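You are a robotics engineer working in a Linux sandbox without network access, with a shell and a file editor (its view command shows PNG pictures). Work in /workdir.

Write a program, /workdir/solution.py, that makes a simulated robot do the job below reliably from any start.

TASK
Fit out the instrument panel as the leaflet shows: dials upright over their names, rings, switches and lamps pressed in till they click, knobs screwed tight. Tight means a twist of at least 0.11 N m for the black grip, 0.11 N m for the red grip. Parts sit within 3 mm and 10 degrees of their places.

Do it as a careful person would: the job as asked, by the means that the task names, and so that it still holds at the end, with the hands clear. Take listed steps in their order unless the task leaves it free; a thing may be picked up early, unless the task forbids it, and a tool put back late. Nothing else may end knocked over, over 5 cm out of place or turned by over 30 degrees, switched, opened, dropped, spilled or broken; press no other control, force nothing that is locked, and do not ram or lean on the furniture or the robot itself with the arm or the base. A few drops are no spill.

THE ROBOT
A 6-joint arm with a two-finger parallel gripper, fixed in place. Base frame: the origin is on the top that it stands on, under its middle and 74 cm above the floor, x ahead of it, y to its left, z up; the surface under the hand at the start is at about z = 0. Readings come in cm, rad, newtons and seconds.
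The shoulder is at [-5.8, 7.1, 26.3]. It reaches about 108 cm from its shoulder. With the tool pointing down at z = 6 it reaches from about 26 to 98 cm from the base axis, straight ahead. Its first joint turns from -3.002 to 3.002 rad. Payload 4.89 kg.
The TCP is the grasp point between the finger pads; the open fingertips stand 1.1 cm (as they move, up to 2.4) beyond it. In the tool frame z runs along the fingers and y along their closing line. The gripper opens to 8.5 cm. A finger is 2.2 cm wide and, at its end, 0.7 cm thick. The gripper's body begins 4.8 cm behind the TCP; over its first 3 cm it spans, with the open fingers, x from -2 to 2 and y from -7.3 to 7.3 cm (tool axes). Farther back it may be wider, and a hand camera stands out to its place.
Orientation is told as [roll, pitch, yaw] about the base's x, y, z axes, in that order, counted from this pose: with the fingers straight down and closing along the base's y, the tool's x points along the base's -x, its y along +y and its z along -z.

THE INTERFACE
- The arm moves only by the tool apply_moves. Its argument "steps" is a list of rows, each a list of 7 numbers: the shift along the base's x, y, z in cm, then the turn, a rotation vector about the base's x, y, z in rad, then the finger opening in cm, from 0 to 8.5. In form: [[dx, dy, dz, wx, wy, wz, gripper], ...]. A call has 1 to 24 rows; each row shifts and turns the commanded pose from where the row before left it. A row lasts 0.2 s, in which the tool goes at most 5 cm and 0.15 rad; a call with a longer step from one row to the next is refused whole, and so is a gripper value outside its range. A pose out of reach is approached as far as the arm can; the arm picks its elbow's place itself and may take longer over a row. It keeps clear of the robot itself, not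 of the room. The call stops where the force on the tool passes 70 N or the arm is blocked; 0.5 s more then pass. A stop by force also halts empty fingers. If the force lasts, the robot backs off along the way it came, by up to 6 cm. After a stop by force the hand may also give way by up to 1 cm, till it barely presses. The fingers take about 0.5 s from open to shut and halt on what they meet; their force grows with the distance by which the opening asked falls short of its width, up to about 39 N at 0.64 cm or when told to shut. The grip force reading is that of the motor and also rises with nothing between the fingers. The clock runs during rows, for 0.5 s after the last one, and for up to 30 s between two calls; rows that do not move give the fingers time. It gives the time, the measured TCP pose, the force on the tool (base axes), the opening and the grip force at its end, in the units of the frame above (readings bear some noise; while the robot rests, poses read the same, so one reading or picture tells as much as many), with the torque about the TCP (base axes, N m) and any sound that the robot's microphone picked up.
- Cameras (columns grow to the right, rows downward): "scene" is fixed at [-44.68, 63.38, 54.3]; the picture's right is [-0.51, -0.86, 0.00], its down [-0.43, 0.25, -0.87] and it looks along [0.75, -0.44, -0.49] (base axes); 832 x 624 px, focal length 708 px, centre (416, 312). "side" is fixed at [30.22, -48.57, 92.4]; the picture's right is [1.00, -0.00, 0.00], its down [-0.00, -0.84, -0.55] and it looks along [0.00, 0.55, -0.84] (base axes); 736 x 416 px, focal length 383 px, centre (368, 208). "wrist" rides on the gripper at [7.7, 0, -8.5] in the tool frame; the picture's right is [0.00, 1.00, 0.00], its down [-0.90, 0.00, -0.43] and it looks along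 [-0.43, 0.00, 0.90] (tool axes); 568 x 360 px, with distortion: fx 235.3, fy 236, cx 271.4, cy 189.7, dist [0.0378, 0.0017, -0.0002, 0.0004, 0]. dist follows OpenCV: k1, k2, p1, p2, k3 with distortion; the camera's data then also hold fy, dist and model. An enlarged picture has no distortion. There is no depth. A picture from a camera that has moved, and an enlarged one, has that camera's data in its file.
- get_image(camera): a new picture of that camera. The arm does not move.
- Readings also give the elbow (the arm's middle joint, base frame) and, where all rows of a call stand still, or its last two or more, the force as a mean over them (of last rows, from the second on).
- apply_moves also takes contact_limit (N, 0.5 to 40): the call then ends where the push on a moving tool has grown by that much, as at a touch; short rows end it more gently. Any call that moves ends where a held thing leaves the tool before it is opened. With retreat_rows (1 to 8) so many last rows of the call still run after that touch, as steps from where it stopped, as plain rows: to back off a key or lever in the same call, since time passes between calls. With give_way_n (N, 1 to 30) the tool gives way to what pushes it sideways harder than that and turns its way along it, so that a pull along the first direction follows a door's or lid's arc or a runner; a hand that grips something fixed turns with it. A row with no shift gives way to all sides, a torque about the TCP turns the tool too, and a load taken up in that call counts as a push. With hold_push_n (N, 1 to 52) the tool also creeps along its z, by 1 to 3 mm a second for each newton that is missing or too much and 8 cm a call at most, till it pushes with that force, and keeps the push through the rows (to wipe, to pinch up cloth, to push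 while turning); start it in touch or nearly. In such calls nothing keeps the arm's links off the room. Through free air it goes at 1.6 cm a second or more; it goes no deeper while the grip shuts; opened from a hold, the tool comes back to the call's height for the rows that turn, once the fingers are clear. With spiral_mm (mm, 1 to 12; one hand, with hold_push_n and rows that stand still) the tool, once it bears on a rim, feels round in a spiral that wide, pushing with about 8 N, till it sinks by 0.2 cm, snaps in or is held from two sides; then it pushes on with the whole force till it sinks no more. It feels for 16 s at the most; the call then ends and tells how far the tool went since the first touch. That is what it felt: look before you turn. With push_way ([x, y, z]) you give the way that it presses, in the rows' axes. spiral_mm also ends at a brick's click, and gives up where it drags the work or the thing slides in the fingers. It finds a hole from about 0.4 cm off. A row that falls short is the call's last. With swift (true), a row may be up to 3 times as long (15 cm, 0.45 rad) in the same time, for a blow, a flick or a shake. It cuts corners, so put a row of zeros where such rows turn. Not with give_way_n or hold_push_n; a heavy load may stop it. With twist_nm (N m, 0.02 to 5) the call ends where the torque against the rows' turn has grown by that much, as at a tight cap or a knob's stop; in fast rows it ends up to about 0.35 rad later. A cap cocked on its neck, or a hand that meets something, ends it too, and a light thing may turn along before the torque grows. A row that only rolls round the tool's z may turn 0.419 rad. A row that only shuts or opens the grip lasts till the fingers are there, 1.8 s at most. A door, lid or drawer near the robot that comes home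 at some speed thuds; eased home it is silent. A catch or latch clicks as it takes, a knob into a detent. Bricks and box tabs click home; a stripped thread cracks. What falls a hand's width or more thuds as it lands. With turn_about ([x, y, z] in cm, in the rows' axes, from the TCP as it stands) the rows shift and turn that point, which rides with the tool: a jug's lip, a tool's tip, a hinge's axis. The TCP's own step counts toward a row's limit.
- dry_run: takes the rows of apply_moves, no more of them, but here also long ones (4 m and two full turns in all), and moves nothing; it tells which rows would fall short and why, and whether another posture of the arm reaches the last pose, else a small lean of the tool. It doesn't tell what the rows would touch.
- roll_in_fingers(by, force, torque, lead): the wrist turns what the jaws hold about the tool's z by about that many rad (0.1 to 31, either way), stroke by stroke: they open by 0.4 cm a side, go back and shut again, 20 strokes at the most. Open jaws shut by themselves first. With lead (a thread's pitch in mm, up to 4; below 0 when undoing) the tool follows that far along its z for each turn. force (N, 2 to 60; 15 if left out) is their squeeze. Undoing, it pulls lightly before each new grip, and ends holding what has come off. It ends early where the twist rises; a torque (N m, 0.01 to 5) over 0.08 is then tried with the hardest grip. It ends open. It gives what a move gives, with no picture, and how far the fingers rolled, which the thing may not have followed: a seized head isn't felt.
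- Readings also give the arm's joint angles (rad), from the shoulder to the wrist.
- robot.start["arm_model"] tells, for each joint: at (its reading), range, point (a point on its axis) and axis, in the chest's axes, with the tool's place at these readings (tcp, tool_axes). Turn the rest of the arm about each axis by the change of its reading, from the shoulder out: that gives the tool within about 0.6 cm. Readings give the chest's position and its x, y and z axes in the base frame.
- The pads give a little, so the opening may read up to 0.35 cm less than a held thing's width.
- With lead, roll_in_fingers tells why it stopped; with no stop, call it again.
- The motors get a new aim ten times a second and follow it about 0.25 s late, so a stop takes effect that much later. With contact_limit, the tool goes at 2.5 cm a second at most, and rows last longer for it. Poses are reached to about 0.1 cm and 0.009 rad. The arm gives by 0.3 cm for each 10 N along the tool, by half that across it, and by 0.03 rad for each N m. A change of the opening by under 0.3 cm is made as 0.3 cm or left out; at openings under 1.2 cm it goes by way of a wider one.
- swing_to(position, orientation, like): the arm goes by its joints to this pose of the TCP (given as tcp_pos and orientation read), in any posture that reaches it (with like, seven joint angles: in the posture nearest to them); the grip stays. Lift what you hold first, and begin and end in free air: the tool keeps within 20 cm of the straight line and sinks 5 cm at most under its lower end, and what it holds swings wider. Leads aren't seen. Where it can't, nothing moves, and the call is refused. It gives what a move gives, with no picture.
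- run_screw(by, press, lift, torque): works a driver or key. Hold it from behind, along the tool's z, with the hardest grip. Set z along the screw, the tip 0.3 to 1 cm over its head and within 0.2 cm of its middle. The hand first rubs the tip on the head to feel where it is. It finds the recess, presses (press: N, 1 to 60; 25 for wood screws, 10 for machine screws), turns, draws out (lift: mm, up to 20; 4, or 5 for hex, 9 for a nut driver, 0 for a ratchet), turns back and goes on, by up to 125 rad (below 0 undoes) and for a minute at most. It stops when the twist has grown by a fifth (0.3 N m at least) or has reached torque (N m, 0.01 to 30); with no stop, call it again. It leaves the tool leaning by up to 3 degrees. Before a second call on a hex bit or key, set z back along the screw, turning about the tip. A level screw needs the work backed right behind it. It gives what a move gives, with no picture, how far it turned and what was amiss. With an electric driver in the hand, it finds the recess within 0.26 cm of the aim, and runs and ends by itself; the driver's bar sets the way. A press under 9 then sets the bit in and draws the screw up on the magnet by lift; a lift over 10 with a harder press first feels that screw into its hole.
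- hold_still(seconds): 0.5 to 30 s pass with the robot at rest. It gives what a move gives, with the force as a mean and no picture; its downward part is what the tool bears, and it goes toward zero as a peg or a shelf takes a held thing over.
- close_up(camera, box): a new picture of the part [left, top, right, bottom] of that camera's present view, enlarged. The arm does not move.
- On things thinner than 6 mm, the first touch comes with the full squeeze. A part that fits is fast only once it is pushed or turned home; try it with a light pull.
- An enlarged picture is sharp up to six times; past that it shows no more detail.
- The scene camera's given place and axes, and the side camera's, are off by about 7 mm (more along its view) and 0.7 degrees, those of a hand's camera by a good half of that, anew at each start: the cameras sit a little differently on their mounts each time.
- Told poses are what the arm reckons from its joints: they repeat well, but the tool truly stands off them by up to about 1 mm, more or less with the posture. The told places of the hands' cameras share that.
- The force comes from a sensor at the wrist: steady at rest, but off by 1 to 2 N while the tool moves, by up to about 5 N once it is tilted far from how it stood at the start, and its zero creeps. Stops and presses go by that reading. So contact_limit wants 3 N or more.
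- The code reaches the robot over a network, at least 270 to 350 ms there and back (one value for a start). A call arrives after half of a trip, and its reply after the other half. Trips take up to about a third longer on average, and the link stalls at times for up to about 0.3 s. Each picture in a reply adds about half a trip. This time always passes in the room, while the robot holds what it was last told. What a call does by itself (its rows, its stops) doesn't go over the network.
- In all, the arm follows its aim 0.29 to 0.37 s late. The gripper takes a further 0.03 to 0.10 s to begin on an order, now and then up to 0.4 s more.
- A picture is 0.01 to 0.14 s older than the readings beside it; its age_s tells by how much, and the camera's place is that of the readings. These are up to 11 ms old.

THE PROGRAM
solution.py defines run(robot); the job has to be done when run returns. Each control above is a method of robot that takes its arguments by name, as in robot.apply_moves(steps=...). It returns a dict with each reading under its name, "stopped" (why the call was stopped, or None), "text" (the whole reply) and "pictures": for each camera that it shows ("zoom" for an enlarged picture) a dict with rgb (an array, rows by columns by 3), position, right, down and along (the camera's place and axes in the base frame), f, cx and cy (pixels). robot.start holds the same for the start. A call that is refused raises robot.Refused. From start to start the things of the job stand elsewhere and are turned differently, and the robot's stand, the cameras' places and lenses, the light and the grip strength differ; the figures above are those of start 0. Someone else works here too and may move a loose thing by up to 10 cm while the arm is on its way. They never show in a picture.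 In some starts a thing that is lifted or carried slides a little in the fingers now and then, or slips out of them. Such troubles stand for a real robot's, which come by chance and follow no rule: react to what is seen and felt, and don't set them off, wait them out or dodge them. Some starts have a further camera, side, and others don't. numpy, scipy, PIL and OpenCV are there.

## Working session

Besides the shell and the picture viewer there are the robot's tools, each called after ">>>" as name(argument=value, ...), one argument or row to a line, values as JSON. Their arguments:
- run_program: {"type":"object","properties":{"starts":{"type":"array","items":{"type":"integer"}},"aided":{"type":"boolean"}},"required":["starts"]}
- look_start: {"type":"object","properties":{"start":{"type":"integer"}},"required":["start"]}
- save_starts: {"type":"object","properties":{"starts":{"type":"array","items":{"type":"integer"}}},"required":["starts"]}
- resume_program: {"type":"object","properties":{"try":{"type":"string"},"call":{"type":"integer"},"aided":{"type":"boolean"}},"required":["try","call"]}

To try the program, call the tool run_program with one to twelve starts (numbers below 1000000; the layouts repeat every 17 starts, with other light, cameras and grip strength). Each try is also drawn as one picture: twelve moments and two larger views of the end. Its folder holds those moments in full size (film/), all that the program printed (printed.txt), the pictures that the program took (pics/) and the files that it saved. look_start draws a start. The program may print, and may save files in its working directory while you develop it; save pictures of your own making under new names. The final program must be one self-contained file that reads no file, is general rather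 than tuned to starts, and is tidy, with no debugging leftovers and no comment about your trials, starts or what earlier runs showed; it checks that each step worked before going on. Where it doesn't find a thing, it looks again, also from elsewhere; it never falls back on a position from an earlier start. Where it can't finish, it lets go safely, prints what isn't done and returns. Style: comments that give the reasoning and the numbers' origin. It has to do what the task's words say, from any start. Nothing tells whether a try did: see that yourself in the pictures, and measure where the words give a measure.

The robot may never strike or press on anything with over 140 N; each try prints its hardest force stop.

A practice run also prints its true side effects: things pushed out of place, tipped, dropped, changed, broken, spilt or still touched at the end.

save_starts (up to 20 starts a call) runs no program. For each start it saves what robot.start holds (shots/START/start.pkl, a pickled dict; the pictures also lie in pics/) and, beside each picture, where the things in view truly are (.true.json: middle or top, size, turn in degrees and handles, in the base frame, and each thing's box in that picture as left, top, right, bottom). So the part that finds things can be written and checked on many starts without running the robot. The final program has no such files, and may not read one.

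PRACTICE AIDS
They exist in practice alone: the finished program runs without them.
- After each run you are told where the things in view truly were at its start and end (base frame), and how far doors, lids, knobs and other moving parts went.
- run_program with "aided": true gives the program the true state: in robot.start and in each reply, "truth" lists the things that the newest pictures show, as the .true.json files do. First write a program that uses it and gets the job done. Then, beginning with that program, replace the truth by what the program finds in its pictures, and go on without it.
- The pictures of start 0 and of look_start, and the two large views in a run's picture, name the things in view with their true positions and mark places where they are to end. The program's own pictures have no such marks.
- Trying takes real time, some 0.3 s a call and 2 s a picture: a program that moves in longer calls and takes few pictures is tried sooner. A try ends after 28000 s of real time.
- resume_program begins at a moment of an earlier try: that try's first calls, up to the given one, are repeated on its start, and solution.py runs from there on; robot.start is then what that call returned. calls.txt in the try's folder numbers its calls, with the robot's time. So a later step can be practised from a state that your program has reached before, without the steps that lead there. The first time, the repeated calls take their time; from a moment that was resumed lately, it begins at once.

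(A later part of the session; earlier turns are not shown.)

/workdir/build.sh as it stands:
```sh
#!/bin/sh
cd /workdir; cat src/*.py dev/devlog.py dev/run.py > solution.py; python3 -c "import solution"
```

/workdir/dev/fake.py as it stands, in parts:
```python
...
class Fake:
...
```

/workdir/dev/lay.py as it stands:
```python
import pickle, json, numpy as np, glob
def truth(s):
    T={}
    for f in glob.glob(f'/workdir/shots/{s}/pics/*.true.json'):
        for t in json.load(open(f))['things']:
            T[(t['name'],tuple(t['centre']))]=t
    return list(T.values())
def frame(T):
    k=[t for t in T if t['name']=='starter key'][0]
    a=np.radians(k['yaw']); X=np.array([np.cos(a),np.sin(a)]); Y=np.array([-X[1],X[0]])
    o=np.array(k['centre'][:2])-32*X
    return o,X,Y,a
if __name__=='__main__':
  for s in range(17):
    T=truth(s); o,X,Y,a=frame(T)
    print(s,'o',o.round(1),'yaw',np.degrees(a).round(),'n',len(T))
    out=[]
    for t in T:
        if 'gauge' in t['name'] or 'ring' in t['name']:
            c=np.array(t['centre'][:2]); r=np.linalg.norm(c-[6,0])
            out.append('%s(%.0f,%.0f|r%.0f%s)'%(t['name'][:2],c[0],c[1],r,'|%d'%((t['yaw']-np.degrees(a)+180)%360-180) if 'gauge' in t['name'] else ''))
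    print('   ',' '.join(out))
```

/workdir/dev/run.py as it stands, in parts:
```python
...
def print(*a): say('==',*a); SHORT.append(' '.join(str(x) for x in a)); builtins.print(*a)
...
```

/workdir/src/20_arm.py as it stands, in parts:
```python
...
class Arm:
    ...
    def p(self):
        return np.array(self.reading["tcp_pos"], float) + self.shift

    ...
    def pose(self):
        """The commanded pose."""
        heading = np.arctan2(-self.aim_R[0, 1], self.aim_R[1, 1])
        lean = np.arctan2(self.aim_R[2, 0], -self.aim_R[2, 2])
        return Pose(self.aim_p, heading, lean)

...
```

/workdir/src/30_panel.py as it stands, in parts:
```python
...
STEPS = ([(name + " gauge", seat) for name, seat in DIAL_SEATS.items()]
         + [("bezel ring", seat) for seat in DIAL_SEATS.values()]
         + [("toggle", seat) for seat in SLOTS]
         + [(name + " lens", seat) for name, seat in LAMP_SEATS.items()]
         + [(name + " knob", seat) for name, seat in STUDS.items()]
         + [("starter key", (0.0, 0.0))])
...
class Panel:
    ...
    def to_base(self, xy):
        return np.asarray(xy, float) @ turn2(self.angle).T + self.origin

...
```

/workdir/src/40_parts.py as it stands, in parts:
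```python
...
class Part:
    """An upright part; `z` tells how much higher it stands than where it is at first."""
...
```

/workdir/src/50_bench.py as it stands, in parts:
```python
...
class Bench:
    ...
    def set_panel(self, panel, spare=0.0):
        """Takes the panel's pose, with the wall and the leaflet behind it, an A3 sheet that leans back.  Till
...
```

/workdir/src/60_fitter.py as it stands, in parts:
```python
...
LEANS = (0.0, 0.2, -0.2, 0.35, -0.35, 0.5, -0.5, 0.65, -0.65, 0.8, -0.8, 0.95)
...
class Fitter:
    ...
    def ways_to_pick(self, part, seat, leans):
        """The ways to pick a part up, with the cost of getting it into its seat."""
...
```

>>> resume_program(
  try="059_start13010",
  call=353,
)

```text
start 13010: the program ran to its end; ended at 836 s after 129 calls; force stops 0; side effects: none; picture: runs/063_start13010/film.png
truly, at the start (base frame, cm): fuel gauge middle [37.5, 30.8, 1.7], turned -77.0 degrees; speed gauge middle [15.8, 29.3, 1.7], turned -161.0 degrees; horizon gauge middle [36.9, 40.3, 1.7], turned -89.0 degrees; altitude gauge middle [21.4, 52.2, 1.7], turned -4.0 degrees; engine gauge middle [18.0, 38.5, 1.7], turned -121.0 degrees; starter key middle [43.5, -22.0, 2.6], turned -90.0 degrees; bezel ring middle [18.7, -14.2, 0.8], turned -107.0 degrees; bezel ring middle [24.8, -23.5, 0.8], turned -112.0 degrees; bezel ring middle [24.8, -35.7, 0.8], turned -122.0 degrees; bezel ring middle [33.2, -13.1, 0.8], turned -105.0 degrees; bezel ring middle [35.4, -26.2, 0.8], turned -104.0 degrees; toggle middle [43.5, 46.5, 2.6], turned -90.0 degrees; toggle middle [43.5, 42.0, 2.6], turned -90.0 degrees; toggle middle [43.5, 37.5, 2.6], turned -90.0 degrees; red lens middle [43.5, -26.5, 2.4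], turned -90.0 degrees; green lens middle [43.5, -17.5, 2.4], turned -90.0 degrees
truly, at the end (base frame, cm): fuel gauge middle [33.8, 23.7, 3.5], turned -90.0 degrees; speed gauge middle [39.5, 17.8, 3.5], turned -91.0 degrees; horizon gauge middle [40.8, 10.0, 3.5], turned -90.0 degrees; altitude gauge middle [39.5, 2.2, 3.5], turned -90.0 degrees; engine gauge middle [33.7, -3.7, 3.5], turned -90.0 degrees; starter key middle [43.5, -22.0, 2.6], turned -90.0 degrees; bezel ring middle [33.7, -3.7, 4.8], turned -82.0 degrees; bezel ring middle [40.7, 10.0, 4.8], turned 23.0 degrees; bezel ring middle [39.5, 2.2, 4.8], turned -47.0 degrees; bezel ring middle [39.5, 17.8, 4.8], turned -62.0 degrees; bezel ring middle [33.7, 23.7, 4.8], turned -90.0 degrees; toggle middle [43.5, 46.5, 2.6], turned -90.0 degrees; toggle middle [43.5, 42.0, 2.6], turned -90.0 degrees; toggle middle [28.5, 14.5, 4.5], turned -90.0 degrees; red lens middle [43.5, -26.5, 2.4], turned -90.0 degrees; green lens middle [43.5, -17.5, 2.4], turned -90.0 degrees
ring was at [ 13.8 -20.5]
ways now [(np.float64(8.4), 4.71, 0.95, 1, np.float64(0.5)), (np.float64(8.4), 4.97, 0.95, 1, np.float64(0.5)), (np.float64(8.4), 5.24, 0.95, 1, np.float64(0.5)), (np.float64(8.4), 5.5, 0.95, 1, np.float64(0.5))]
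left []
```

```bash
cd /workdir && cat runs/063*/short.txt; cat src/*.py > solution.py
```

```text
ring was at [ 13.8 -20.5]
ways now [(np.float64(8.4), 4.71, 0.95, 1, np.float64(0.5)), (np.float64(8.4), 4.97, 0.95, 1, np.float64(0.5)), (np.float64(8.4), 5.24, 0.95, 1, np.float64(0.5)), (np.float64(8.4), 5.5, 0.95, 1, np.float64(0.5))]
bezel ring 591.3 -1 #1
  !! insert it did not go into its seat
  !! fit it did not go into its seat
  put away 5.41
bezel ring 623.4 -1 #16
  swing True 
  fallen bezel ring 0 3 12 [ 34.1 -17.1   0.7] tilt 1 score 0.57 true []
  fallen bezel ring 3 3 3 [ 34.1 -17.1   0.8] tilt 1 score 0.68 true []
  swing True 
  seen bezel ring [-0.05 -0.04] 0.0 0.38
  grip True lean 0.0 posture -1 gap 5.51
  in 0.14 [-0.01  0.04]  
  check engine gauge [0. 0.] -0.2 0.94
  pressed 24
toggle 738.4 -1 #79
  swing True 
  seen toggle [ 0.   -0.02] 0.0 0.81
  grip True lean 0.2 posture 1 gap 1.67
  in 0.15 [0.03 0.02]  
  swing True 
  pressed 24
left []
```

```bash
cd /workdir/dev && cat > corner.py <<'E'
from fake import *
n=5
R=Fake(n); F=Fitter(R); B=F.bench; T=truth(n); o,X,Y,a=frame(T); P=Panel(o-10*Y,a); B.set_panel(P)
for xy in [(15.1,-22.85),(15.5,-23.5),(16.5,-24),(17,-22),(17.5,-18),(18.7,-14.2),(14,-24),(12,-23),(16,-20)]:
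    part=Part('bezel ring',xy,0,.5); B.parts=[part]
    ws=sorted(F.ways_to_pick(part,P.to_base(STEPS[9][1]),LEANS),key=lambda w:w.cost)
    print(xy,len(ws),[(round(float(w.cost),1),round(w.pose.heading,2),w.pose.lean,w.posture,round(float(w.back[0].p[2]-w.pose.p[2]),1)) for w in ws[:2]])
E
python3 corner.py
```

```text
(15.1, -22.85) 66 [(4.1, 5.24, 0.5, 1, 0.5), (4.1, 4.97, 0.5, 1, 0.5)]
(15.5, -23.5) 104 [(3.4, 5.24, 0.35, 1, 0.5), (3.4, 4.97, 0.35, 1, 0.5)]
(16.5, -24) 172 [(2.9, 5.24, 0.2, 1, 0.5), (2.9, 4.97, 0.2, 1, 0.5)]
(17, -22) 94 [(4.1, 5.76, 0.5, 1, 0.5), (4.1, 5.5, 0.5, 1, 0.5)]
(17.5, -18) 46 [(4.1, 0.0, 0.5, 1, 0.5), (4.4, 3.14, -0.5, 1, 0.5)]
(18.7, -14.2) 68 [(3.2, 0.0, 0.2, -1, 0.5), (3.2, 3.14, -0.2, -1, 0.5)]
(14, -24) 62 [(2.9, 4.71, 0.2, 1, 0.5), (3.2, 1.57, -0.2, -1, 0.5)]
(12, -23) 16 [(4.2, 4.71, 0.5, 1, 0.5), (4.7, 4.71, 0.5, 1, 0.5)]
(16, -20) 28 [(6.4, 5.76, 0.8, 1, 0.5), (6.4, 6.02, 0.8, 1, 0.5)]
```

```bash
cd /workdir && mkdir -p bak/src_063 && cp src/*.py bak/src_063/ && cat src/*.py > bak/solution_063.py && ./build.sh && python3 -c "print([(s,s%17) for s in range(13100,13124)])"; cat dev/odd.sh; cat dev/summ.py | head -40
```

```text
[(13100, 10), (13101, 11), (13102, 12), (13103, 13), (13104, 14), (13105, 15), (13106, 16), (13107, 0), (13108, 1), (13109, 2), (13110, 3), (13111, 4), (13112, 5), (13113, 6), (13114, 7), (13115, 8), (13116, 9), (13117, 10), (13118, 11), (13119, 12), (13120, 13), (13121, 14), (13122, 15), (13123, 16)]
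#!/bin/bash
# unusual events of a batch
for d in /workdir/runs/$1_*; do echo "== $(basename $d)"; 
awk '/^[a-z]/{step=$1" "$2" "$NF} /!!|caught|put away|shove|spiral|grip False|loaded|Stopped|search 1 |search 18 False/{print "   ["step"]"$0} /^  in /{if($2>0.35||$2<-0.15)print "   ["step"]"$0} /^  check/{print "CHK",$0}' $d/short.txt | grep -v CHK | uniq | head -14 | cut -c1-150
grep -h ">>" $d/trace.txt | grep -v "changed by as much\|held thing left\|fingers rolled\|strokes\|twist at the wrist\|heard: snap$\|contact_limit\|grown by\|two sides\|hold_push\|pushes with\|since the first touch" | sed 's/[0-9.]\+/N/g' | cut -c1-170 | sort | uniq -c
done
import pickle, json, numpy as np, glob
for s in range(17):
    d=pickle.load(open(f'shots/{s}/start.pkl','rb'))
    T={}
    for f in glob.glob(f'shots/{s}/pics/*.true.json'):
        for t in json.load(open(f))['things']:
            T[(t['name'],tuple(t['centre']))]=t
    print(s,'tcp',d['tcp_pos'],d['orientation'],'gap',d['finger_gap'],'J',d['joint angles'],'chest',d['chest position'],d['chest axes'][0],list(d['pictures']))
    print('    ',{c:(p['rgb'].shape[:2],p['f']) for c,p in d['pictures'].items()}, np.round(d['pictures']['wrist']['position']-np.array(d['tcp_pos']),2), d['pictures']['wrist']['along'])
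    print('    ',[(t['name'],t['centre'],t['yaw']) for t in T.values() if t['name'] in('starter key','toggle') or t['name'] not in ('bezel ring',) and 'gauge' not in t['name'] and 'lens' not in t['name']])
```

>>> run_program(
  starts=[13100,13103,13104,13105,13107,13108,13110,13112,13113,13115,13116,13121],
)

```text
start 13100: the program ran to its end; ended at 1562 s after 679 calls; force stops 0; side effects: none; picture: runs/064_start13100/film.png
truly, at the start (base frame, cm): fuel gauge middle [34.6, 73.5, 1.7], turned -68.0 degrees; speed gauge middle [26.7, 75.4, 1.7], turned -93.0 degrees; horizon gauge middle [33.2, 83.2, 1.7], turned -96.0 degrees; altitude gauge middle [26.3, 91.8, 1.7], turned -61.0 degrees; engine gauge middle [15.1, 80.9, 1.7], turned -136.0 degrees; starter key middle [43.5, 18.0, 2.6], turned -90.0 degrees; bezel ring middle [17.9, 25.6, 0.8], turned -111.0 degrees; bezel ring middle [19.8, 15.7, 0.8], turned -109.0 degrees; bezel ring middle [34.4, 5.8, 0.8], turned -91.0 degrees; bezel ring middle [31.8, 24.0, 0.8], turned -63.0 degrees; bezel ring middle [35.6, 14.6, 0.8], turned -86.0 degrees; toggle middle [43.5, 86.5, 2.6], turned -90.0 degrees; toggle middle [43.5, 82.0, 2.6], turned -90.0 degrees; toggle middle [43.5, 77.5, 2.6], turned -90.0 degrees; red lens middle [43.5, 13.5, 2.4], turned -90.0 degrees; green lens middle [43.5, 22.5, 2.4], turned -90.0 degrees
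truly, at the end (base frame, cm): fuel gauge middle [33.7, 63.7, 3.5], turned -90.0 degrees; speed gauge middle [39.5, 57.8, 3.5], turned -91.0 degrees; horizon gauge middle [40.7, 50.0, 3.5], turned -90.0 degrees; altitude gauge middle [39.5, 42.2, 3.5], turned -90.0 degrees; engine gauge middle [33.7, 36.3, 3.5], turned -90.0 degrees; starter key middle [33.6, 50.0, 4.9], turned -90.0 degrees; bezel ring middle [39.5, 42.2, 4.8], turned -81.0 degrees; bezel ring middle [33.7, 36.3, 4.8], turned -94.0 degrees; bezel ring middle [40.7, 50.0, 4.8], turned -61.0 degrees; bezel ring middle [33.7, 63.7, 4.8], turned -93.0 degrees; bezel ring middle [39.5, 57.8, 4.8], turned -71.0 degrees; toggle middle [28.5, 45.5, 4.5], turned -90.0 degrees; toggle middle [28.5, 50.0, 4.5], turned -90.0 degrees; toggle middle [28.5, 54.5, 4.5], turned -90.0 degrees; red lens middle [33.5, 54.5, 4.3], turned -45.0 degrees; green lens middle [33.5, 45.5, 4.3], turned -75.0 degrees
The panel is fitted out.

start 13103: the program ran to its end; ended at 1497 s after 645 calls; force stops 0; side effects: none; picture: runs/064_start13103/film.png
truly, at the start (base frame, cm): fuel gauge middle [33.8, 35.0, 1.7], turned -76.0 degrees; speed gauge middle [12.4, 32.3, 1.7], turned -88.0 degrees; horizon gauge middle [34.0, 46.1, 1.7], turned -85.0 degrees; altitude gauge middle [27.3, 53.5, 1.7], turned -26.0 degrees; engine gauge middle [20.3, 41.6, 1.7], turned -82.0 degrees; starter key middle [43.5, -22.0, 2.6], turned -90.0 degrees; bezel ring middle [17.2, -5.2, 0.8], turned -90.0 degrees; bezel ring middle [22.8, -14.2, 0.8], turned -70.0 degrees; bezel ring middle [19.4, -34.1, 0.8], turned -101.0 degrees; bezel ring middle [39.1, -9.9, 0.8], turned -62.0 degrees; bezel ring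 middle [29.2, -26.5, 0.8], turned -66.0 degrees; toggle middle [43.5, 46.5, 2.6], turned -90.0 degrees; toggle middle [43.5, 42.0, 2.6], turned -90.0 degrees; toggle middle [43.5, 37.5, 2.6], turned -90.0 degrees; red lens middle [43.5, -26.5, 2.4], turned -90.0 degrees; green lens middle [43.5, -17.5, 2.4], turned -90.0 degrees
truly, at the end (base frame, cm): fuel gauge middle [33.7, 23.7, 3.5], turned -90.0 degrees; speed gauge middle [39.5, 17.8, 3.5], turned -90.0 degrees; horizon gauge middle [40.7, 10.0, 3.5], turned -90.0 degrees; altitude gauge middle [39.5, 2.3, 3.5], turned -90.0 degrees; engine gauge middle [33.7, -3.7, 3.5], turned -90.0 degrees; starter key middle [33.6, 10.0, 4.9], turned -90.0 degrees; bezel ring middle [33.7, -3.7, 4.8], turned -30.0 degrees; bezel ring middle [39.5, 17.8, 4.8], turned 95.0 degrees; bezel ring middle [39.5, 2.2, 4.8], turned 33.0 degrees; bezel ring middle [40.7, 10.0, 4.8], turned -47.0 degrees; bezel ring middle [33.7, 23.7, 4.8], turned 23.0 degrees; toggle middle [28.5, 14.5, 4.5], turned -90.0 degrees; toggle middle [28.5, 5.5, 4.5], turned -90.0 degrees; toggle middle [28.5, 10.0, 4.5], turned -90.0 degrees; red lens middle [33.5, 14.5, 4.3], turned -45.0 degrees; green lens middle [33.5, 5.5, 4.3], turned -60.0 degrees
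The panel is fitted out.

start 13104: the program ran to its end; ended at 1426 s after 598 calls; force stops 0; side effects: none; picture: runs/064_start13104/film.png
truly, at the start (base frame, cm): fuel gauge middle [36.1, 49.9, 1.7], turned -67.0 degrees; speed gauge middle [14.2, 52.0, 1.7], turned -120.0 degrees; horizon gauge middle [22.2, 54.3, 1.7], turned -106.0 degrees; altitude gauge middle [35.5, 64.8, 1.7], turned -50.0 degrees; engine gauge middle [26.6, 63.5, 1.7], turned -123.0 degrees; starter key middle [43.5, -2.0, 2.6], turned -90.0 degrees; bezel ring middle [22.7, 8.0, 0.8], turned -71.0 degrees; bezel ring middle [17.4, -5.6, 0.8], turned -81.0 degrees; bezel ring middle [33.3, -18.1, 0.8], turned -91.0 degrees; bezel ring middle [36.7, 5.3, 0.8], turned -87.0 degrees; bezel ring middle [27.4, -5.0, 0.8], turned -81.0 degrees; toggle middle [43.5, 66.5, 2.6], turned -90.0 degrees; toggle middle [43.5, 62.0, 2.6], turned -90.0 degrees; toggle middle [43.5, 57.5, 2.6], turned -90.0 degrees; red lens middle [43.5, -6.5, 2.4], turned -90.0 degrees; green lens middle [43.5, 2.5, 2.4], turned -90.0 degrees
truly, at the end (base frame, cm): fuel gauge middle [33.7, 43.7, 3.5], turned -89.0 degrees; speed gauge middle [39.5, 37.8, 3.5], turned -90.0 degrees; horizon gauge middle [40.7, 30.0, 3.5], turned -90.0 degrees; altitude gauge middle [39.5, 22.2, 3.5], turned -90.0 degrees; engine gauge middle [33.7, 16.3, 3.5], turned -90.0 degrees; starter key middle [33.5, 29.9, 4.9], turned -90.0 degrees; bezel ring middle [39.5, 22.2, 4.8], turned -11.0 degrees; bezel ring middle [33.7, 16.3, 4.8], turned -111.0 degrees; bezel ring middle [39.5, 37.8, 4.8], turned 29.0 degrees; bezel ring middle [33.7, 43.7, 4.8], turned -12.0 degrees; bezel ring middle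 [40.7, 30.0, 4.8], turned -6.0 degrees; toggle middle [28.5, 34.5, 4.5], turned -90.0 degrees; toggle middle [28.5, 30.0, 4.5], turned -90.0 degrees; toggle middle [28.5, 25.5, 4.5], turned -90.0 degrees; red lens middle [33.5, 34.5, 4.3], turned 30.0 degrees; green lens middle [33.5, 25.5, 4.3], turned -60.0 degrees
The panel is fitted out.

start 13105: the program ran to its end; ended at 1270 s after 571 calls; force stops 0; side effects: none; picture: runs/064_start13105/film.png
truly, at the start (base frame, cm): fuel gauge middle [23.7, 36.5, 1.7], turned -29.0 degrees; speed gauge middle [0.2, 20.2, 1.7], turned -108.0 degrees; horizon gauge middle [11.7, 33.3, 1.7], turned -13.0 degrees; altitude gauge middle [-6.1, 27.7, 1.7], turned -2.0 degrees; engine gauge middle [-0.2, 38.7, 1.7], turned -35.0 degrees; starter key middle [60.5, 1.0, 2.6], turned -45.0 degrees; bezel ring middle [33.8, -12.9, 0.8], turned -50.0 degrees; bezel ring middle [45.3, -16.1, 0.8], turned -53.0 degrees; bezel ring middle [56.3, -18.1, 0.8], turned -64.0 degrees; bezel ring middle [47.6, -1.1, 0.8], turned -52.0 degrees; bezel ring middle [53.6, -8.5, 0.8], turned -37.0 degrees; toggle middle [12.0, 49.5, 2.6], turned -45.0 degrees; toggle middle [15.2, 46.3, 2.6], turned -45.0 degrees; toggle middle [18.4, 43.1, 2.6], turned -45.0 degrees; red lens middle [63.6, -2.1, 2.4], turned -45.0 degrees; green lens middle [57.3, 4.2, 2.4], turned -45.0 degrees
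truly, at the end (base frame, cm): fuel gauge middle [21.2, 26.5, 3.5], turned -44.0 degrees; speed gauge middle [29.5, 26.4, 3.5], turned -45.0 degrees; horizon gauge middle [35.9, 21.7, 3.5], turned -45.0 degrees; altitude gauge middle [40.6, 15.3, 3.5], turned -45.0 degrees; engine gauge middle [40.6, 7.0, 3.5], turned -45.0 degrees; starter key middle [30.7, 16.6, 4.9], turned -44.0 degrees; bezel ring middle [40.6, 7.1, 4.8], turned -20.0 degrees; bezel ring middle [40.5, 15.3, 4.8], turned -8.0 degrees; bezel ring middle [35.9, 21.7, 4.8], turned 25.0 degrees; bezel ring middle [21.2, 26.4, 4.8], turned 53.0 degrees; bezel ring middle [29.5, 26.4, 4.8], turned 53.0 degrees; toggle middle [24.0, 16.3, 4.5], turned -45.0 degrees; toggle middle [30.4, 9.9, 4.5], turned -45.0 degrees; toggle middle [27.2, 13.1, 4.5], turned -45.0 degrees; red lens middle [27.6, 19.8, 4.3], turned -45.0 degrees; green lens middle [33.9, 13.4, 4.3], turned -60.0 degrees
The panel is fitted out.

start 13107: the program ran to its end; ended at 1295 s after 577 calls; force stops 0; side effects: none; picture: runs/064_start13107/film.png
truly, at the start (base frame, cm): fuel gauge middle [17.8, 33.2, 1.7], turned -15.0 degrees; speed gauge middle [6.8, 28.2, 1.7], turned -63.0 degrees; horizon gauge middle [7.6, 44.9, 1.7], turned -54.0 degrees; altitude gauge middle [-6.5, 31.5, 1.7], turned 14.0 degrees; engine gauge middle [0.2, 38.3, 1.7], turned -49.0 degrees; starter key middle [60.5, 1.1, 2.6], turned -45.0 degrees; bezel ring middle [29.4, -10.7, 0.8], turned -30.0 degrees; bezel ring middle [46.8, -11.3, 0.8], turned -19.0 degrees; bezel ring middle [52.5, -21.3, 0.8], turned -76.0 degrees; bezel ring middle [47.0, 1.6, 0.8], turned -44.0 degrees; bezel ring middle [54.9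, -5.8, 0.8], turned -30.0 degrees; toggle middle [12.0, 49.5, 2.6], turned -45.0 degrees; toggle middle [15.2, 46.3, 2.6], turned -45.0 degrees; toggle middle [18.4, 43.1, 2.6], turned -45.0 degrees; red lens middle [63.6, -2.1, 2.4], turned -45.0 degrees; green lens middle [57.3, 4.2, 2.4], turned -45.0 degrees
truly, at the end (base frame, cm): fuel gauge middle [21.2, 26.5, 3.5], turned -44.0 degrees; speed gauge middle [29.5, 26.4, 3.5], turned -45.0 degrees; horizon gauge middle [35.9, 21.8, 3.5], turned -45.0 degrees; altitude gauge middle [40.6, 15.3, 3.5], turned -45.0 degrees; engine gauge middle [40.6, 7.1, 3.5], turned -45.0 degrees; starter key middle [30.7, 16.7, 4.9], turned -45.0 degrees; bezel ring middle [40.6, 7.1, 4.8], turned 45.0 degrees; bezel ring middle [35.9, 21.7, 4.8], turned -4.0 degrees; bezel ring middle [40.5, 15.3, 4.8], turned -1.0 degrees; bezel ring middle [21.2, 26.4, 4.8], turned 46.0 degrees; bezel ring middle [29.5, 26.4, 4.8], turned 61.0 degrees; toggle middle [24.0, 16.3, 4.5], turned -44.0 degrees; toggle middle [30.4, 9.9, 4.5], turned -45.0 degrees; toggle middle [27.2, 13.1, 4.5], turned -45.0 degrees; red lens middle [27.6, 19.8, 4.3], turned -45.0 degrees; green lens middle [33.9, 13.4, 4.3], turned -45.0 degrees
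The panel is fitted out.

start 13108: the program ran to its end; ended at 1462 s after 634 calls; force stops 0; side effects: none; picture: runs/064_start13108/film.png
truly, at the start (base frame, cm): fuel gauge middle [39.7, 31.5, 1.7], turned -77.0 degrees; speed gauge middle [18.2, 21.8, 1.7], turned -89.0 degrees; horizon gauge middle [34.3, 42.6, 1.7], turned -80.0 degrees; altitude gauge middle [16.7, 51.8, 1.7], turned -14.0 degrees; engine gauge middle [12.7, 38.9, 1.7], turned -82.0 degrees; starter key middle [43.5, -22.0, 2.6], turned -90.0 degrees; bezel ring middle [19.2, -3.7, 0.8], turned -75.0 degrees; bezel ring middle [22.0, -18.1, 0.8], turned -111.0 degrees; bezel ring middle [13.8, -28.8, 0.8], turned -97.0 degrees; bezel ring middle [35.2, -14.0, 0.8], turned -81.0 degrees; bezel ring middle [26.8, -27.9, 0.8], turned -81.0 degrees; toggle middle [43.5, 46.5, 2.6], turned -90.0 degrees; toggle middle [43.5, 42.0, 2.6], turned -90.0 degrees; toggle middle [43.5, 37.5, 2.6], turned -90.0 degrees; red lens middle [43.5, -26.5, 2.4], turned -90.0 degrees; green lens middle [43.5, -17.5, 2.4], turned -90.0 degrees
truly, at the end (base frame, cm): fuel gauge middle [33.7, 23.7, 3.5], turned -89.0 degrees; speed gauge middle [39.5, 17.8, 3.5], turned -90.0 degrees; horizon gauge middle [40.8, 10.0, 3.5], turned -90.0 degrees; altitude gauge middle [39.4, 2.2, 3.5], turned -90.0 degrees; engine gauge middle [33.7, -3.7, 3.5], turned -90.0 degrees; starter key middle [33.5, 10.0, 4.9], turned -90.0 degrees; bezel ring middle [33.7, -3.7, 4.8], turned -75.0 degrees; bezel ring middle [40.7, 10.0, 4.8], turned 39.0 degrees; bezel ring middle [39.5, 2.2, 4.8], turned -82.0 degrees; bezel ring middle [33.7, 23.7, 4.8], turned -22.0 degrees; bezel ring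 middle [39.5, 17.8, 4.8], turned 9.0 degrees; toggle middle [28.5, 5.5, 4.5], turned -90.0 degrees; toggle middle [28.5, 10.0, 4.5], turned -90.0 degrees; toggle middle [28.5, 14.5, 4.5], turned -90.0 degrees; red lens middle [33.5, 14.5, 4.3], turned -45.0 degrees; green lens middle [33.5, 5.5, 4.3], turned -60.0 degrees
The panel is fitted out.

start 13110: the program ran to its end; ended at 1479 s after 644 calls; force stops 0; side effects: none; picture: runs/064_start13110/film.png
truly, at the start (base frame, cm): fuel gauge middle [76.3, -28.9, 1.7], turned -153.0 degrees; speed gauge middle [77.0, -11.8, 1.7], turned 164.0 degrees; horizon gauge middle [85.3, -29.4, 1.7], turned 155.0 degrees; altitude gauge middle [98.4, -18.5, 1.7], turned -101.0 degrees; engine gauge middle [89.6, -11.4, 1.7], turned 170.0 degrees; starter key middle [23.0, -38.5, 2.6], turned -180.0 degrees; bezel ring middle [42.2, -8.5, 0.8], turned 145.0 degrees; bezel ring middle [25.2, -10.0, 0.8], turned -148.0 degrees; bezel ring middle [24.8, -20.5, 0.8], turned -143.0 degrees; bezel ring middle [31.0, -30.2, 0.8], turned -175.0 degrees; bezel ring middle [18.0, -30.9, 0.8], turned 159.0 degrees; toggle middle [91.5, -38.5, 2.6], turned -180.0 degrees; toggle middle [87.0, -38.5, 2.6], turned -180.0 degrees; toggle middle [82.5, -38.5, 2.6], turned -180.0 degrees; red lens middle [18.5, -38.5, 2.4], turned -180.0 degrees; green lens middle [27.5, -38.5, 2.4], turned -180.0 degrees
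truly, at the end (base frame, cm): fuel gauge middle [68.7, -28.7, 3.5], turned 180.0 degrees; speed gauge middle [62.8, -34.5, 3.5], turned -179.0 degrees; horizon gauge middle [55.0, -35.7, 3.5], turned 180.0 degrees; altitude gauge middle [47.2, -34.4, 3.5], turned -180.0 degrees; engine gauge middle [41.3, -28.6, 3.5], turned 178.0 degrees; starter key middle [55.0, -28.5, 4.9], turned -180.0 degrees; bezel ring middle [62.8, -34.5, 4.8], turned 142.0 degrees; bezel ring middle [47.2, -34.5, 4.8], turned -107.0 degrees; bezel ring middle [41.3, -28.7, 4.8], turned -99.0 degrees; bezel ring middle [68.7, -28.7, 4.8], turned -178.0 degrees; bezel ring middle [55.0, -35.7, 4.8], turned -157.0 degrees; toggle middle [50.5, -23.5, 4.5], turned -180.0 degrees; toggle middle [55.0, -23.5, 4.5], turned 180.0 degrees; toggle middle [59.5, -23.5, 4.5], turned -180.0 degrees; red lens middle [59.5, -28.5, 4.3], turned 180.0 degrees; green lens middle [50.5, -28.5, 4.3], turned -120.0 degrees
The panel is fitted out.

start 13112: the program ran to its end; ended at 1536 s after 685 calls; force stops 0; side effects: none; picture: runs/064_start13112/film.png
truly, at the start (base frame, cm): fuel gauge middle [37.5, 30.8, 1.7], turned -77.0 degrees; speed gauge middle [15.8, 29.3, 1.7], turned -161.0 degrees; horizon gauge middle [36.9, 40.3, 1.7], turned -89.0 degrees; altitude gauge middle [21.4, 52.2, 1.7], turned -4.0 degrees; engine gauge middle [18.0, 38.5, 1.7], turned -121.0 degrees; starter key middle [43.5, -22.0, 2.6], turned -90.0 degrees; bezel ring middle [18.7, -14.2, 0.8], turned -107.0 degrees; bezel ring middle [24.8, -23.5, 0.8], turned -112.0 degrees; bezel ring middle [24.8, -35.7, 0.8], turned -122.0 degrees; bezel ring middle [33.2, -13.1, 0.8], turned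 -105.0 degrees; bezel ring middle [35.4, -26.2, 0.8], turned -104.0 degrees; toggle middle [43.5, 46.5, 2.6], turned -90.0 degrees; toggle middle [43.5, 42.0, 2.6], turned -90.0 degrees; toggle middle [43.5, 37.5, 2.6], turned -90.0 degrees; red lens middle [43.5, -26.5, 2.4], turned -90.0 degrees; green lens middle [43.5, -17.5, 2.4], turned -90.0 degrees
truly, at the end (base frame, cm): fuel gauge middle [33.7, 23.7, 3.5], turned -86.0 degrees; speed gauge middle [39.5, 17.8, 3.5], turned -91.0 degrees; horizon gauge middle [40.8, 10.0, 3.5], turned -90.0 degrees; altitude gauge middle [39.5, 2.2, 3.5], turned -89.0 degrees; engine gauge middle [33.7, -3.7, 3.5], turned -90.0 degrees; starter key middle [33.5, 9.9, 4.9], turned -90.0 degrees; bezel ring middle [33.7, -3.7, 4.8], turned -107.0 degrees; bezel ring middle [40.7, 10.0, 4.8], turned -22.0 degrees; bezel ring middle [39.5, 2.2, 4.8], turned -47.0 degrees; bezel ring middle [33.7, 23.7, 4.8], turned 30.0 degrees; bezel ring middle [39.5, 17.8, 4.8], turned 30.0 degrees; toggle middle [28.5, 14.5, 4.5], turned -90.0 degrees; toggle middle [28.5, 10.0, 4.5], turned -90.0 degrees; toggle middle [28.5, 5.5, 4.5], turned -90.0 degrees; red lens middle [33.5, 14.5, 4.3], turned -60.0 degrees; green lens middle [33.5, 5.5, 4.3], turned -45.0 degrees
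The panel is fitted out.

start 13113: the program ran to its end; ended at 1405 s after 626 calls; force stops 0; side effects: none; picture: runs/064_start13113/film.png
truly, at the start (base frame, cm): fuel gauge middle [43.3, 19.5, 1.7], turned -54.0 degrees; speed gauge middle [20.5, 19.5, 1.7], turned -141.0 degrees; horizon gauge middle [35.3, 26.7, 1.7], turned -88.0 degrees; altitude gauge middle [12.0, 36.1, 1.7], turned -64.0 degrees; engine gauge middle [24.7, 28.1, 1.7], turned -92.0 degrees; starter key middle [43.5, -32.0, 2.6], turned -90.0 degrees; bezel ring middle [16.8, -12.3, 0.8], turned -92.0 degrees; bezel ring middle [19.5, -22.3, 0.8], turned -56.0 degrees; bezel ring middle [12.6, -34.1, 0.8], turned -93.0 degrees; bezel ring middle [43.9, -17.3, 0.8], turned -99.0 degrees; bezel ring middle [35.1, -34.8, 0.8], turned -53.0 degrees; toggle middle [43.5, 36.5, 2.6], turned -90.0 degrees; toggle middle [43.5, 32.0, 2.6], turned -90.0 degrees; toggle middle [43.5, 27.5, 2.6], turned -90.0 degrees; red lens middle [43.5, -36.5, 2.4], turned -90.0 degrees; green lens middle [43.5, -27.5, 2.4], turned -90.0 degrees
truly, at the end (base frame, cm): fuel gauge middle [33.7, 13.7, 3.5], turned -89.0 degrees; speed gauge middle [39.5, 7.8, 3.5], turned -91.0 degrees; horizon gauge middle [40.7, 0.0, 3.5], turned -90.0 degrees; altitude gauge middle [39.5, -7.8, 3.5], turned -90.0 degrees; engine gauge middle [33.7, -13.7, 3.5], turned -90.0 degrees; starter key middle [33.5, 0.0, 4.9], turned -90.0 degrees; bezel ring middle [33.7, -13.7, 4.8], turned -78.0 degrees; bezel ring middle [40.7, 0.0, 4.8], turned 64.0 degrees; bezel ring middle [39.5, -7.8, 4.8], turned 27.0 degrees; bezel ring middle [39.5, 7.8, 4.8], turned -39.0 degrees; bezel ring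 middle [33.7, 13.7, 4.8], turned 7.0 degrees; toggle middle [28.5, 4.5, 4.5], turned -90.0 degrees; toggle middle [28.5, 0.0, 4.5], turned -90.0 degrees; toggle middle [28.5, -4.5, 4.5], turned -90.0 degrees; red lens middle [33.5, 4.5, 4.3], turned -90.0 degrees; green lens middle [33.5, -4.5, 4.3], turned -105.0 degrees
The panel is fitted out.

start 13115: the program ran to its end; ended at 1477 s after 649 calls; force stops 0; side effects: none; picture: runs/064_start13115/film.png
truly, at the start (base frame, cm): fuel gauge middle [14.4, 34.5, 1.7], turned 2.0 degrees; speed gauge middle [4.2, 18.8, 1.7], turned -105.0 degrees; horizon gauge middle [9.0, 26.5, 1.7], turned -36.0 degrees; altitude gauge middle [-12.1, 33.2, 1.7], turned 26.0 degrees; engine gauge middle [1.3, 35.0, 1.7], turned -65.0 degrees; starter key middle [60.5, 1.0, 2.6], turned -45.0 degrees; bezel ring middle [40.2, -8.5, 0.8], turned -65.0 degrees; bezel ring middle [45.8, -15.7, 0.8], turned -10.0 degrees; bezel ring middle [55.6, -22.1, 0.8], turned -64.0 degrees; bezel ring middle [49.6, 6.5, 0.8], turned -62.0 degrees; bezel ring middle [54.6, -10.1, 0.8], turned -41.0 degrees; toggle middle [12.0, 49.5, 2.6], turned -45.0 degrees; toggle middle [15.2, 46.3, 2.6], turned -45.0 degrees; toggle middle [18.4, 43.1, 2.6], turned -45.0 degrees; red lens middle [63.6, -2.1, 2.4], turned -45.0 degrees; green lens middle [57.3, 4.2, 2.4], turned -45.0 degrees
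truly, at the end (base frame, cm): fuel gauge middle [21.2, 26.5, 3.5], turned -44.0 degrees; speed gauge middle [29.5, 26.4, 3.5], turned -45.0 degrees; horizon gauge middle [35.9, 21.8, 3.5], turned -45.0 degrees; altitude gauge middle [40.6, 15.3, 3.5], turned -45.0 degrees; engine gauge middle [40.6, 7.1, 3.5], turned -45.0 degrees; starter key middle [30.8, 16.6, 4.9], turned -45.0 degrees; bezel ring middle [35.9, 21.7, 4.8], turned -49.0 degrees; bezel ring middle [40.6, 7.1, 4.8], turned 34.0 degrees; bezel ring middle [40.5, 15.3, 4.8], turned 11.0 degrees; bezel ring middle [21.2, 26.4, 4.8], turned -17.0 degrees; bezel ring middle [29.5, 26.4, 4.8], turned 3.0 degrees; toggle middle [24.0, 16.3, 4.5], turned -45.0 degrees; toggle middle [30.4, 9.9, 4.5], turned -45.0 degrees; toggle middle [27.2, 13.1, 4.5], turned -45.0 degrees; red lens middle [27.6, 19.8, 4.3], turned -45.0 degrees; green lens middle [33.9, 13.4, 4.3], turned 0.0 degrees
The panel is fitted out.

start 13116: the program ran to its end; ended at 1361 s after 583 calls; force stops 0; side effects: none; picture: runs/064_start13116/film.png
truly, at the start (base frame, cm): fuel gauge middle [18.6, 34.1, 1.7], turned -23.0 degrees; speed gauge middle [0.8, 15.8, 1.7], turned -50.0 degrees; horizon gauge middle [7.3, 23.7, 1.7], turned -49.0 degrees; altitude gauge middle [-9.1, 42.8, 1.7], turned 34.0 degrees; engine gauge middle [6.3, 36.3, 1.7], turned -65.0 degrees; starter key middle [60.5, 1.0, 2.6], turned -45.0 degrees; bezel ring middle [32.8, -9.0, 0.8], turned -65.0 degrees; bezel ring middle [41.5, -20.6, 0.8], turned -16.0 degrees; bezel ring middle [48.3, -13.9, 0.8], turned -43.0 degrees; bezel ring middle [47.1, 3.7, 0.8], turned -80.0 degrees; bezel ring middle [42.5, -5.0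, 0.8], turned -44.0 degrees; toggle middle [12.0, 49.5, 2.6], turned -45.0 degrees; toggle middle [15.2, 46.3, 2.6], turned -45.0 degrees; toggle middle [18.4, 43.1, 2.6], turned -45.0 degrees; red lens middle [63.6, -2.1, 2.4], turned -45.0 degrees; green lens middle [57.3, 4.2, 2.4], turned -45.0 degrees
truly, at the end (base frame, cm): fuel gauge middle [21.3, 26.4, 3.5], turned -44.0 degrees; speed gauge middle [29.5, 26.4, 3.5], turned -45.0 degrees; horizon gauge middle [35.9, 21.7, 3.5], turned -45.0 degrees; altitude gauge middle [40.5, 15.3, 3.5], turned -45.0 degrees; engine gauge middle [40.6, 7.1, 3.5], turned -45.0 degrees; starter key middle [30.8, 16.7, 4.9], turned -45.0 degrees; bezel ring middle [40.5, 15.3, 4.8], turned 25.0 degrees; bezel ring middle [40.6, 7.1, 4.8], turned 14.0 degrees; bezel ring middle [35.9, 21.7, 4.8], turned 47.0 degrees; bezel ring middle [29.5, 26.4, 4.8], turned -79.0 degrees; bezel ring middle [21.2, 26.4, 4.8], turned 1.0 degrees; toggle middle [30.4, 9.9, 4.5], turned -45.0 degrees; toggle middle [27.2, 13.1, 4.5], turned -45.0 degrees; toggle middle [24.0, 16.3, 4.5], turned -45.0 degrees; red lens middle [27.6, 19.8, 4.3], turned 0.0 degrees; green lens middle [33.9, 13.4, 4.3], turned -45.0 degrees
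The panel is fitted out.

start 13121: the program ran to its end; ended at 1416 s after 624 calls; force stops 0; side effects: none; picture: runs/064_start13121/film.png
truly, at the start (base frame, cm): fuel gauge middle [36.1, 49.9, 1.7], turned -67.0 degrees; speed gauge middle [14.2, 52.0, 1.7], turned -120.0 degrees; horizon gauge middle [22.2, 54.3, 1.7], turned -106.0 degrees; altitude gauge middle [35.5, 64.8, 1.7], turned -50.0 degrees; engine gauge middle [26.6, 63.5, 1.7], turned -123.0 degrees; starter key middle [43.5, -2.0, 2.6], turned -90.0 degrees; bezel ring middle [22.7, 8.0, 0.8], turned -71.0 degrees; bezel ring middle [17.4, -5.6, 0.8], turned -81.0 degrees; bezel ring middle [33.3, -18.1, 0.8], turned -91.0 degrees; bezel ring middle [36.7, 5.3, 0.8], turned -87.0 degrees; bezel ring middle [27.4, -5.0, 0.8], turned -81.0 degrees; toggle middle [43.5, 66.5, 2.6], turned -90.0 degrees; toggle middle [43.5, 62.0, 2.6], turned -90.0 degrees; toggle middle [43.5, 57.5, 2.6], turned -90.0 degrees; red lens middle [43.5, -6.5, 2.4], turned -90.0 degrees; green lens middle [43.5, 2.5, 2.4], turned -90.0 degrees
truly, at the end (base frame, cm): fuel gauge middle [33.8, 43.7, 3.5], turned -89.0 degrees; speed gauge middle [39.5, 37.8, 3.5], turned -90.0 degrees; horizon gauge middle [40.7, 30.0, 3.5], turned -90.0 degrees; altitude gauge middle [39.5, 22.2, 3.5], turned -90.0 degrees; engine gauge middle [33.7, 16.3, 3.5], turned -90.0 degrees; starter key middle [33.6, 30.0, 4.9], turned -90.0 degrees; bezel ring middle [39.5, 22.2, 4.8], turned -11.0 degrees; bezel ring middle [33.7, 16.3, 4.8], turned 10.0 degrees; bezel ring middle [39.5, 37.8, 4.8], turned 29.0 degrees; bezel ring middle [33.7, 43.7, 4.8], turned 18.0 degrees; bezel ring middle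 [40.7, 30.0, 4.8], turned -6.0 degrees; toggle middle [28.5, 25.5, 4.5], turned -90.0 degrees; toggle middle [28.5, 30.0, 4.5], turned -90.0 degrees; toggle middle [28.5, 34.5, 4.5], turned -90.0 degrees; red lens middle [33.5, 34.5, 4.3], turned 0.0 degrees; green lens middle [33.5, 25.5, 4.3], turned -45.0 degrees
The panel is fitted out.
```

```bash
cd /workdir && cat src/*.py > solution.py; bash dev/odd.sh 064 | cut -c1-160; grep -h leaflet runs/064*/short.txt | tr '\n' ' '; cat dev/ends.py; python3 dev/ends.py 064
```

```text
== 064_start13100
   [fuel gauge #51]  grip False lean 0.0 posture 1 gap 6.12
   [speed gauge #91]  !! fit it sits askew
   [bezel ring #211]  !! insert it did not go into its seat
   [bezel ring #211]  !! fit it did not go into its seat
   [bezel ring #211]  put away 5.42
   [red knob #599]  put away 2.65
   [starter key #648]  spiral from z 8.13
   [starter key #648]  caught True
   [starter key #648]  in 0.65 [0.1  0.02]  
== 064_start13103
   [red knob #561]  put away 2.64
== 064_start13104
   [red knob #527]  put away 2.56
== 064_start13105
== 064_start13107
== 064_start13108
   [red lens #458]  caught True
   [red knob #548]  put away 2.64
== 064_start13110
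   [altitude gauge #124]  grip False lean -0.2 posture 1 gap 6.12
   [engine gauge #168]  caught True
   [engine gauge #168]  in 0.40 [-0.03  0.07]  
   [black knob #521]  put away 2.64
   [red knob #571]  put away 2.6
== 064_start13112
   [speed gauge #78]  !! grip it was lost in lifting
   [speed gauge #78]  !! fit it was lost in lifting
   [speed gauge #78]  put away 3.77
   [horizon gauge #137]  grip False lean 0.0 posture 1 gap 6.12
   [red knob #602]  put away 2.59
== 064_start13113
   [bezel ring #327]  !! no way [ 16.7 -12.4]
   [bezel ring #327]  !! no way [ 17.  -12.2]
   [bezel ring #327]  !! no way [ 17.  -12.6]
   [bezel ring #327]  !! fit it could not be gripped
   [bezel ring #348]  !! no way [ 16.7 -12.2]
== 064_start13115
   [toggle 705.0 #392]  caught True
   [toggle 705.0 #392]  in 0.50 [-0.07 -0.05]  
   [black knob #526]  put away 2.64
   [black knob #526]  grip False lean 0.0 posture -1 gap 3.88
== 064_start13116
== 064_start13121
   [bezel ring #309]  grip False lean -0.5 posture -1 gap 6.92
   [red knob #550]  put away 2.56
leaflet (array([-0.8, 10.8]), 0.0) leaflet (array([-0.7, 11.5]), -0.03) leaflet (array([-0.2, 11.8]), 0.18) leaflet (array([ 7.2, 17.2]), -0.03) leaflet (array([-1.2, 15.5]), -0.12) leaflet (array([-8.7, 16.9]), 0.06) leaflet (array([-3.7, 13.7]), 0.06) leaflet (array([ 3.2, 13.3]), 0.12) leaflet (array([ 8. , 18.1]), -0.09) leaflet (array([ 8.4, 14.7]), -0.12) leaflet (array([-2.8, 12.5]), 0.0) leaflet (array([-0.2, 12.2]), 0.18) import sys,glob,cv2,numpy as np
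ims=[]
for d in sorted(glob.glob('/workdir/runs/%s_*'%sys.argv[1])):
    im=cv2.imread(d+'/film.png')[600:,640:]
    cv2.putText(im,d.split('start')[-1],(8,24),0,0.8,(255,255,255),2); ims.append(cv2.resize(im,(560,350),interpolation=cv2.INTER_AREA))
while len(ims)%3: ims.append(ims[0]*0)
cv2.imwrite('/workdir/dev/m1.png',np.vstack([np.hstack(ims[i:i+3]) for i in range(0,len(ims),3)]))
```

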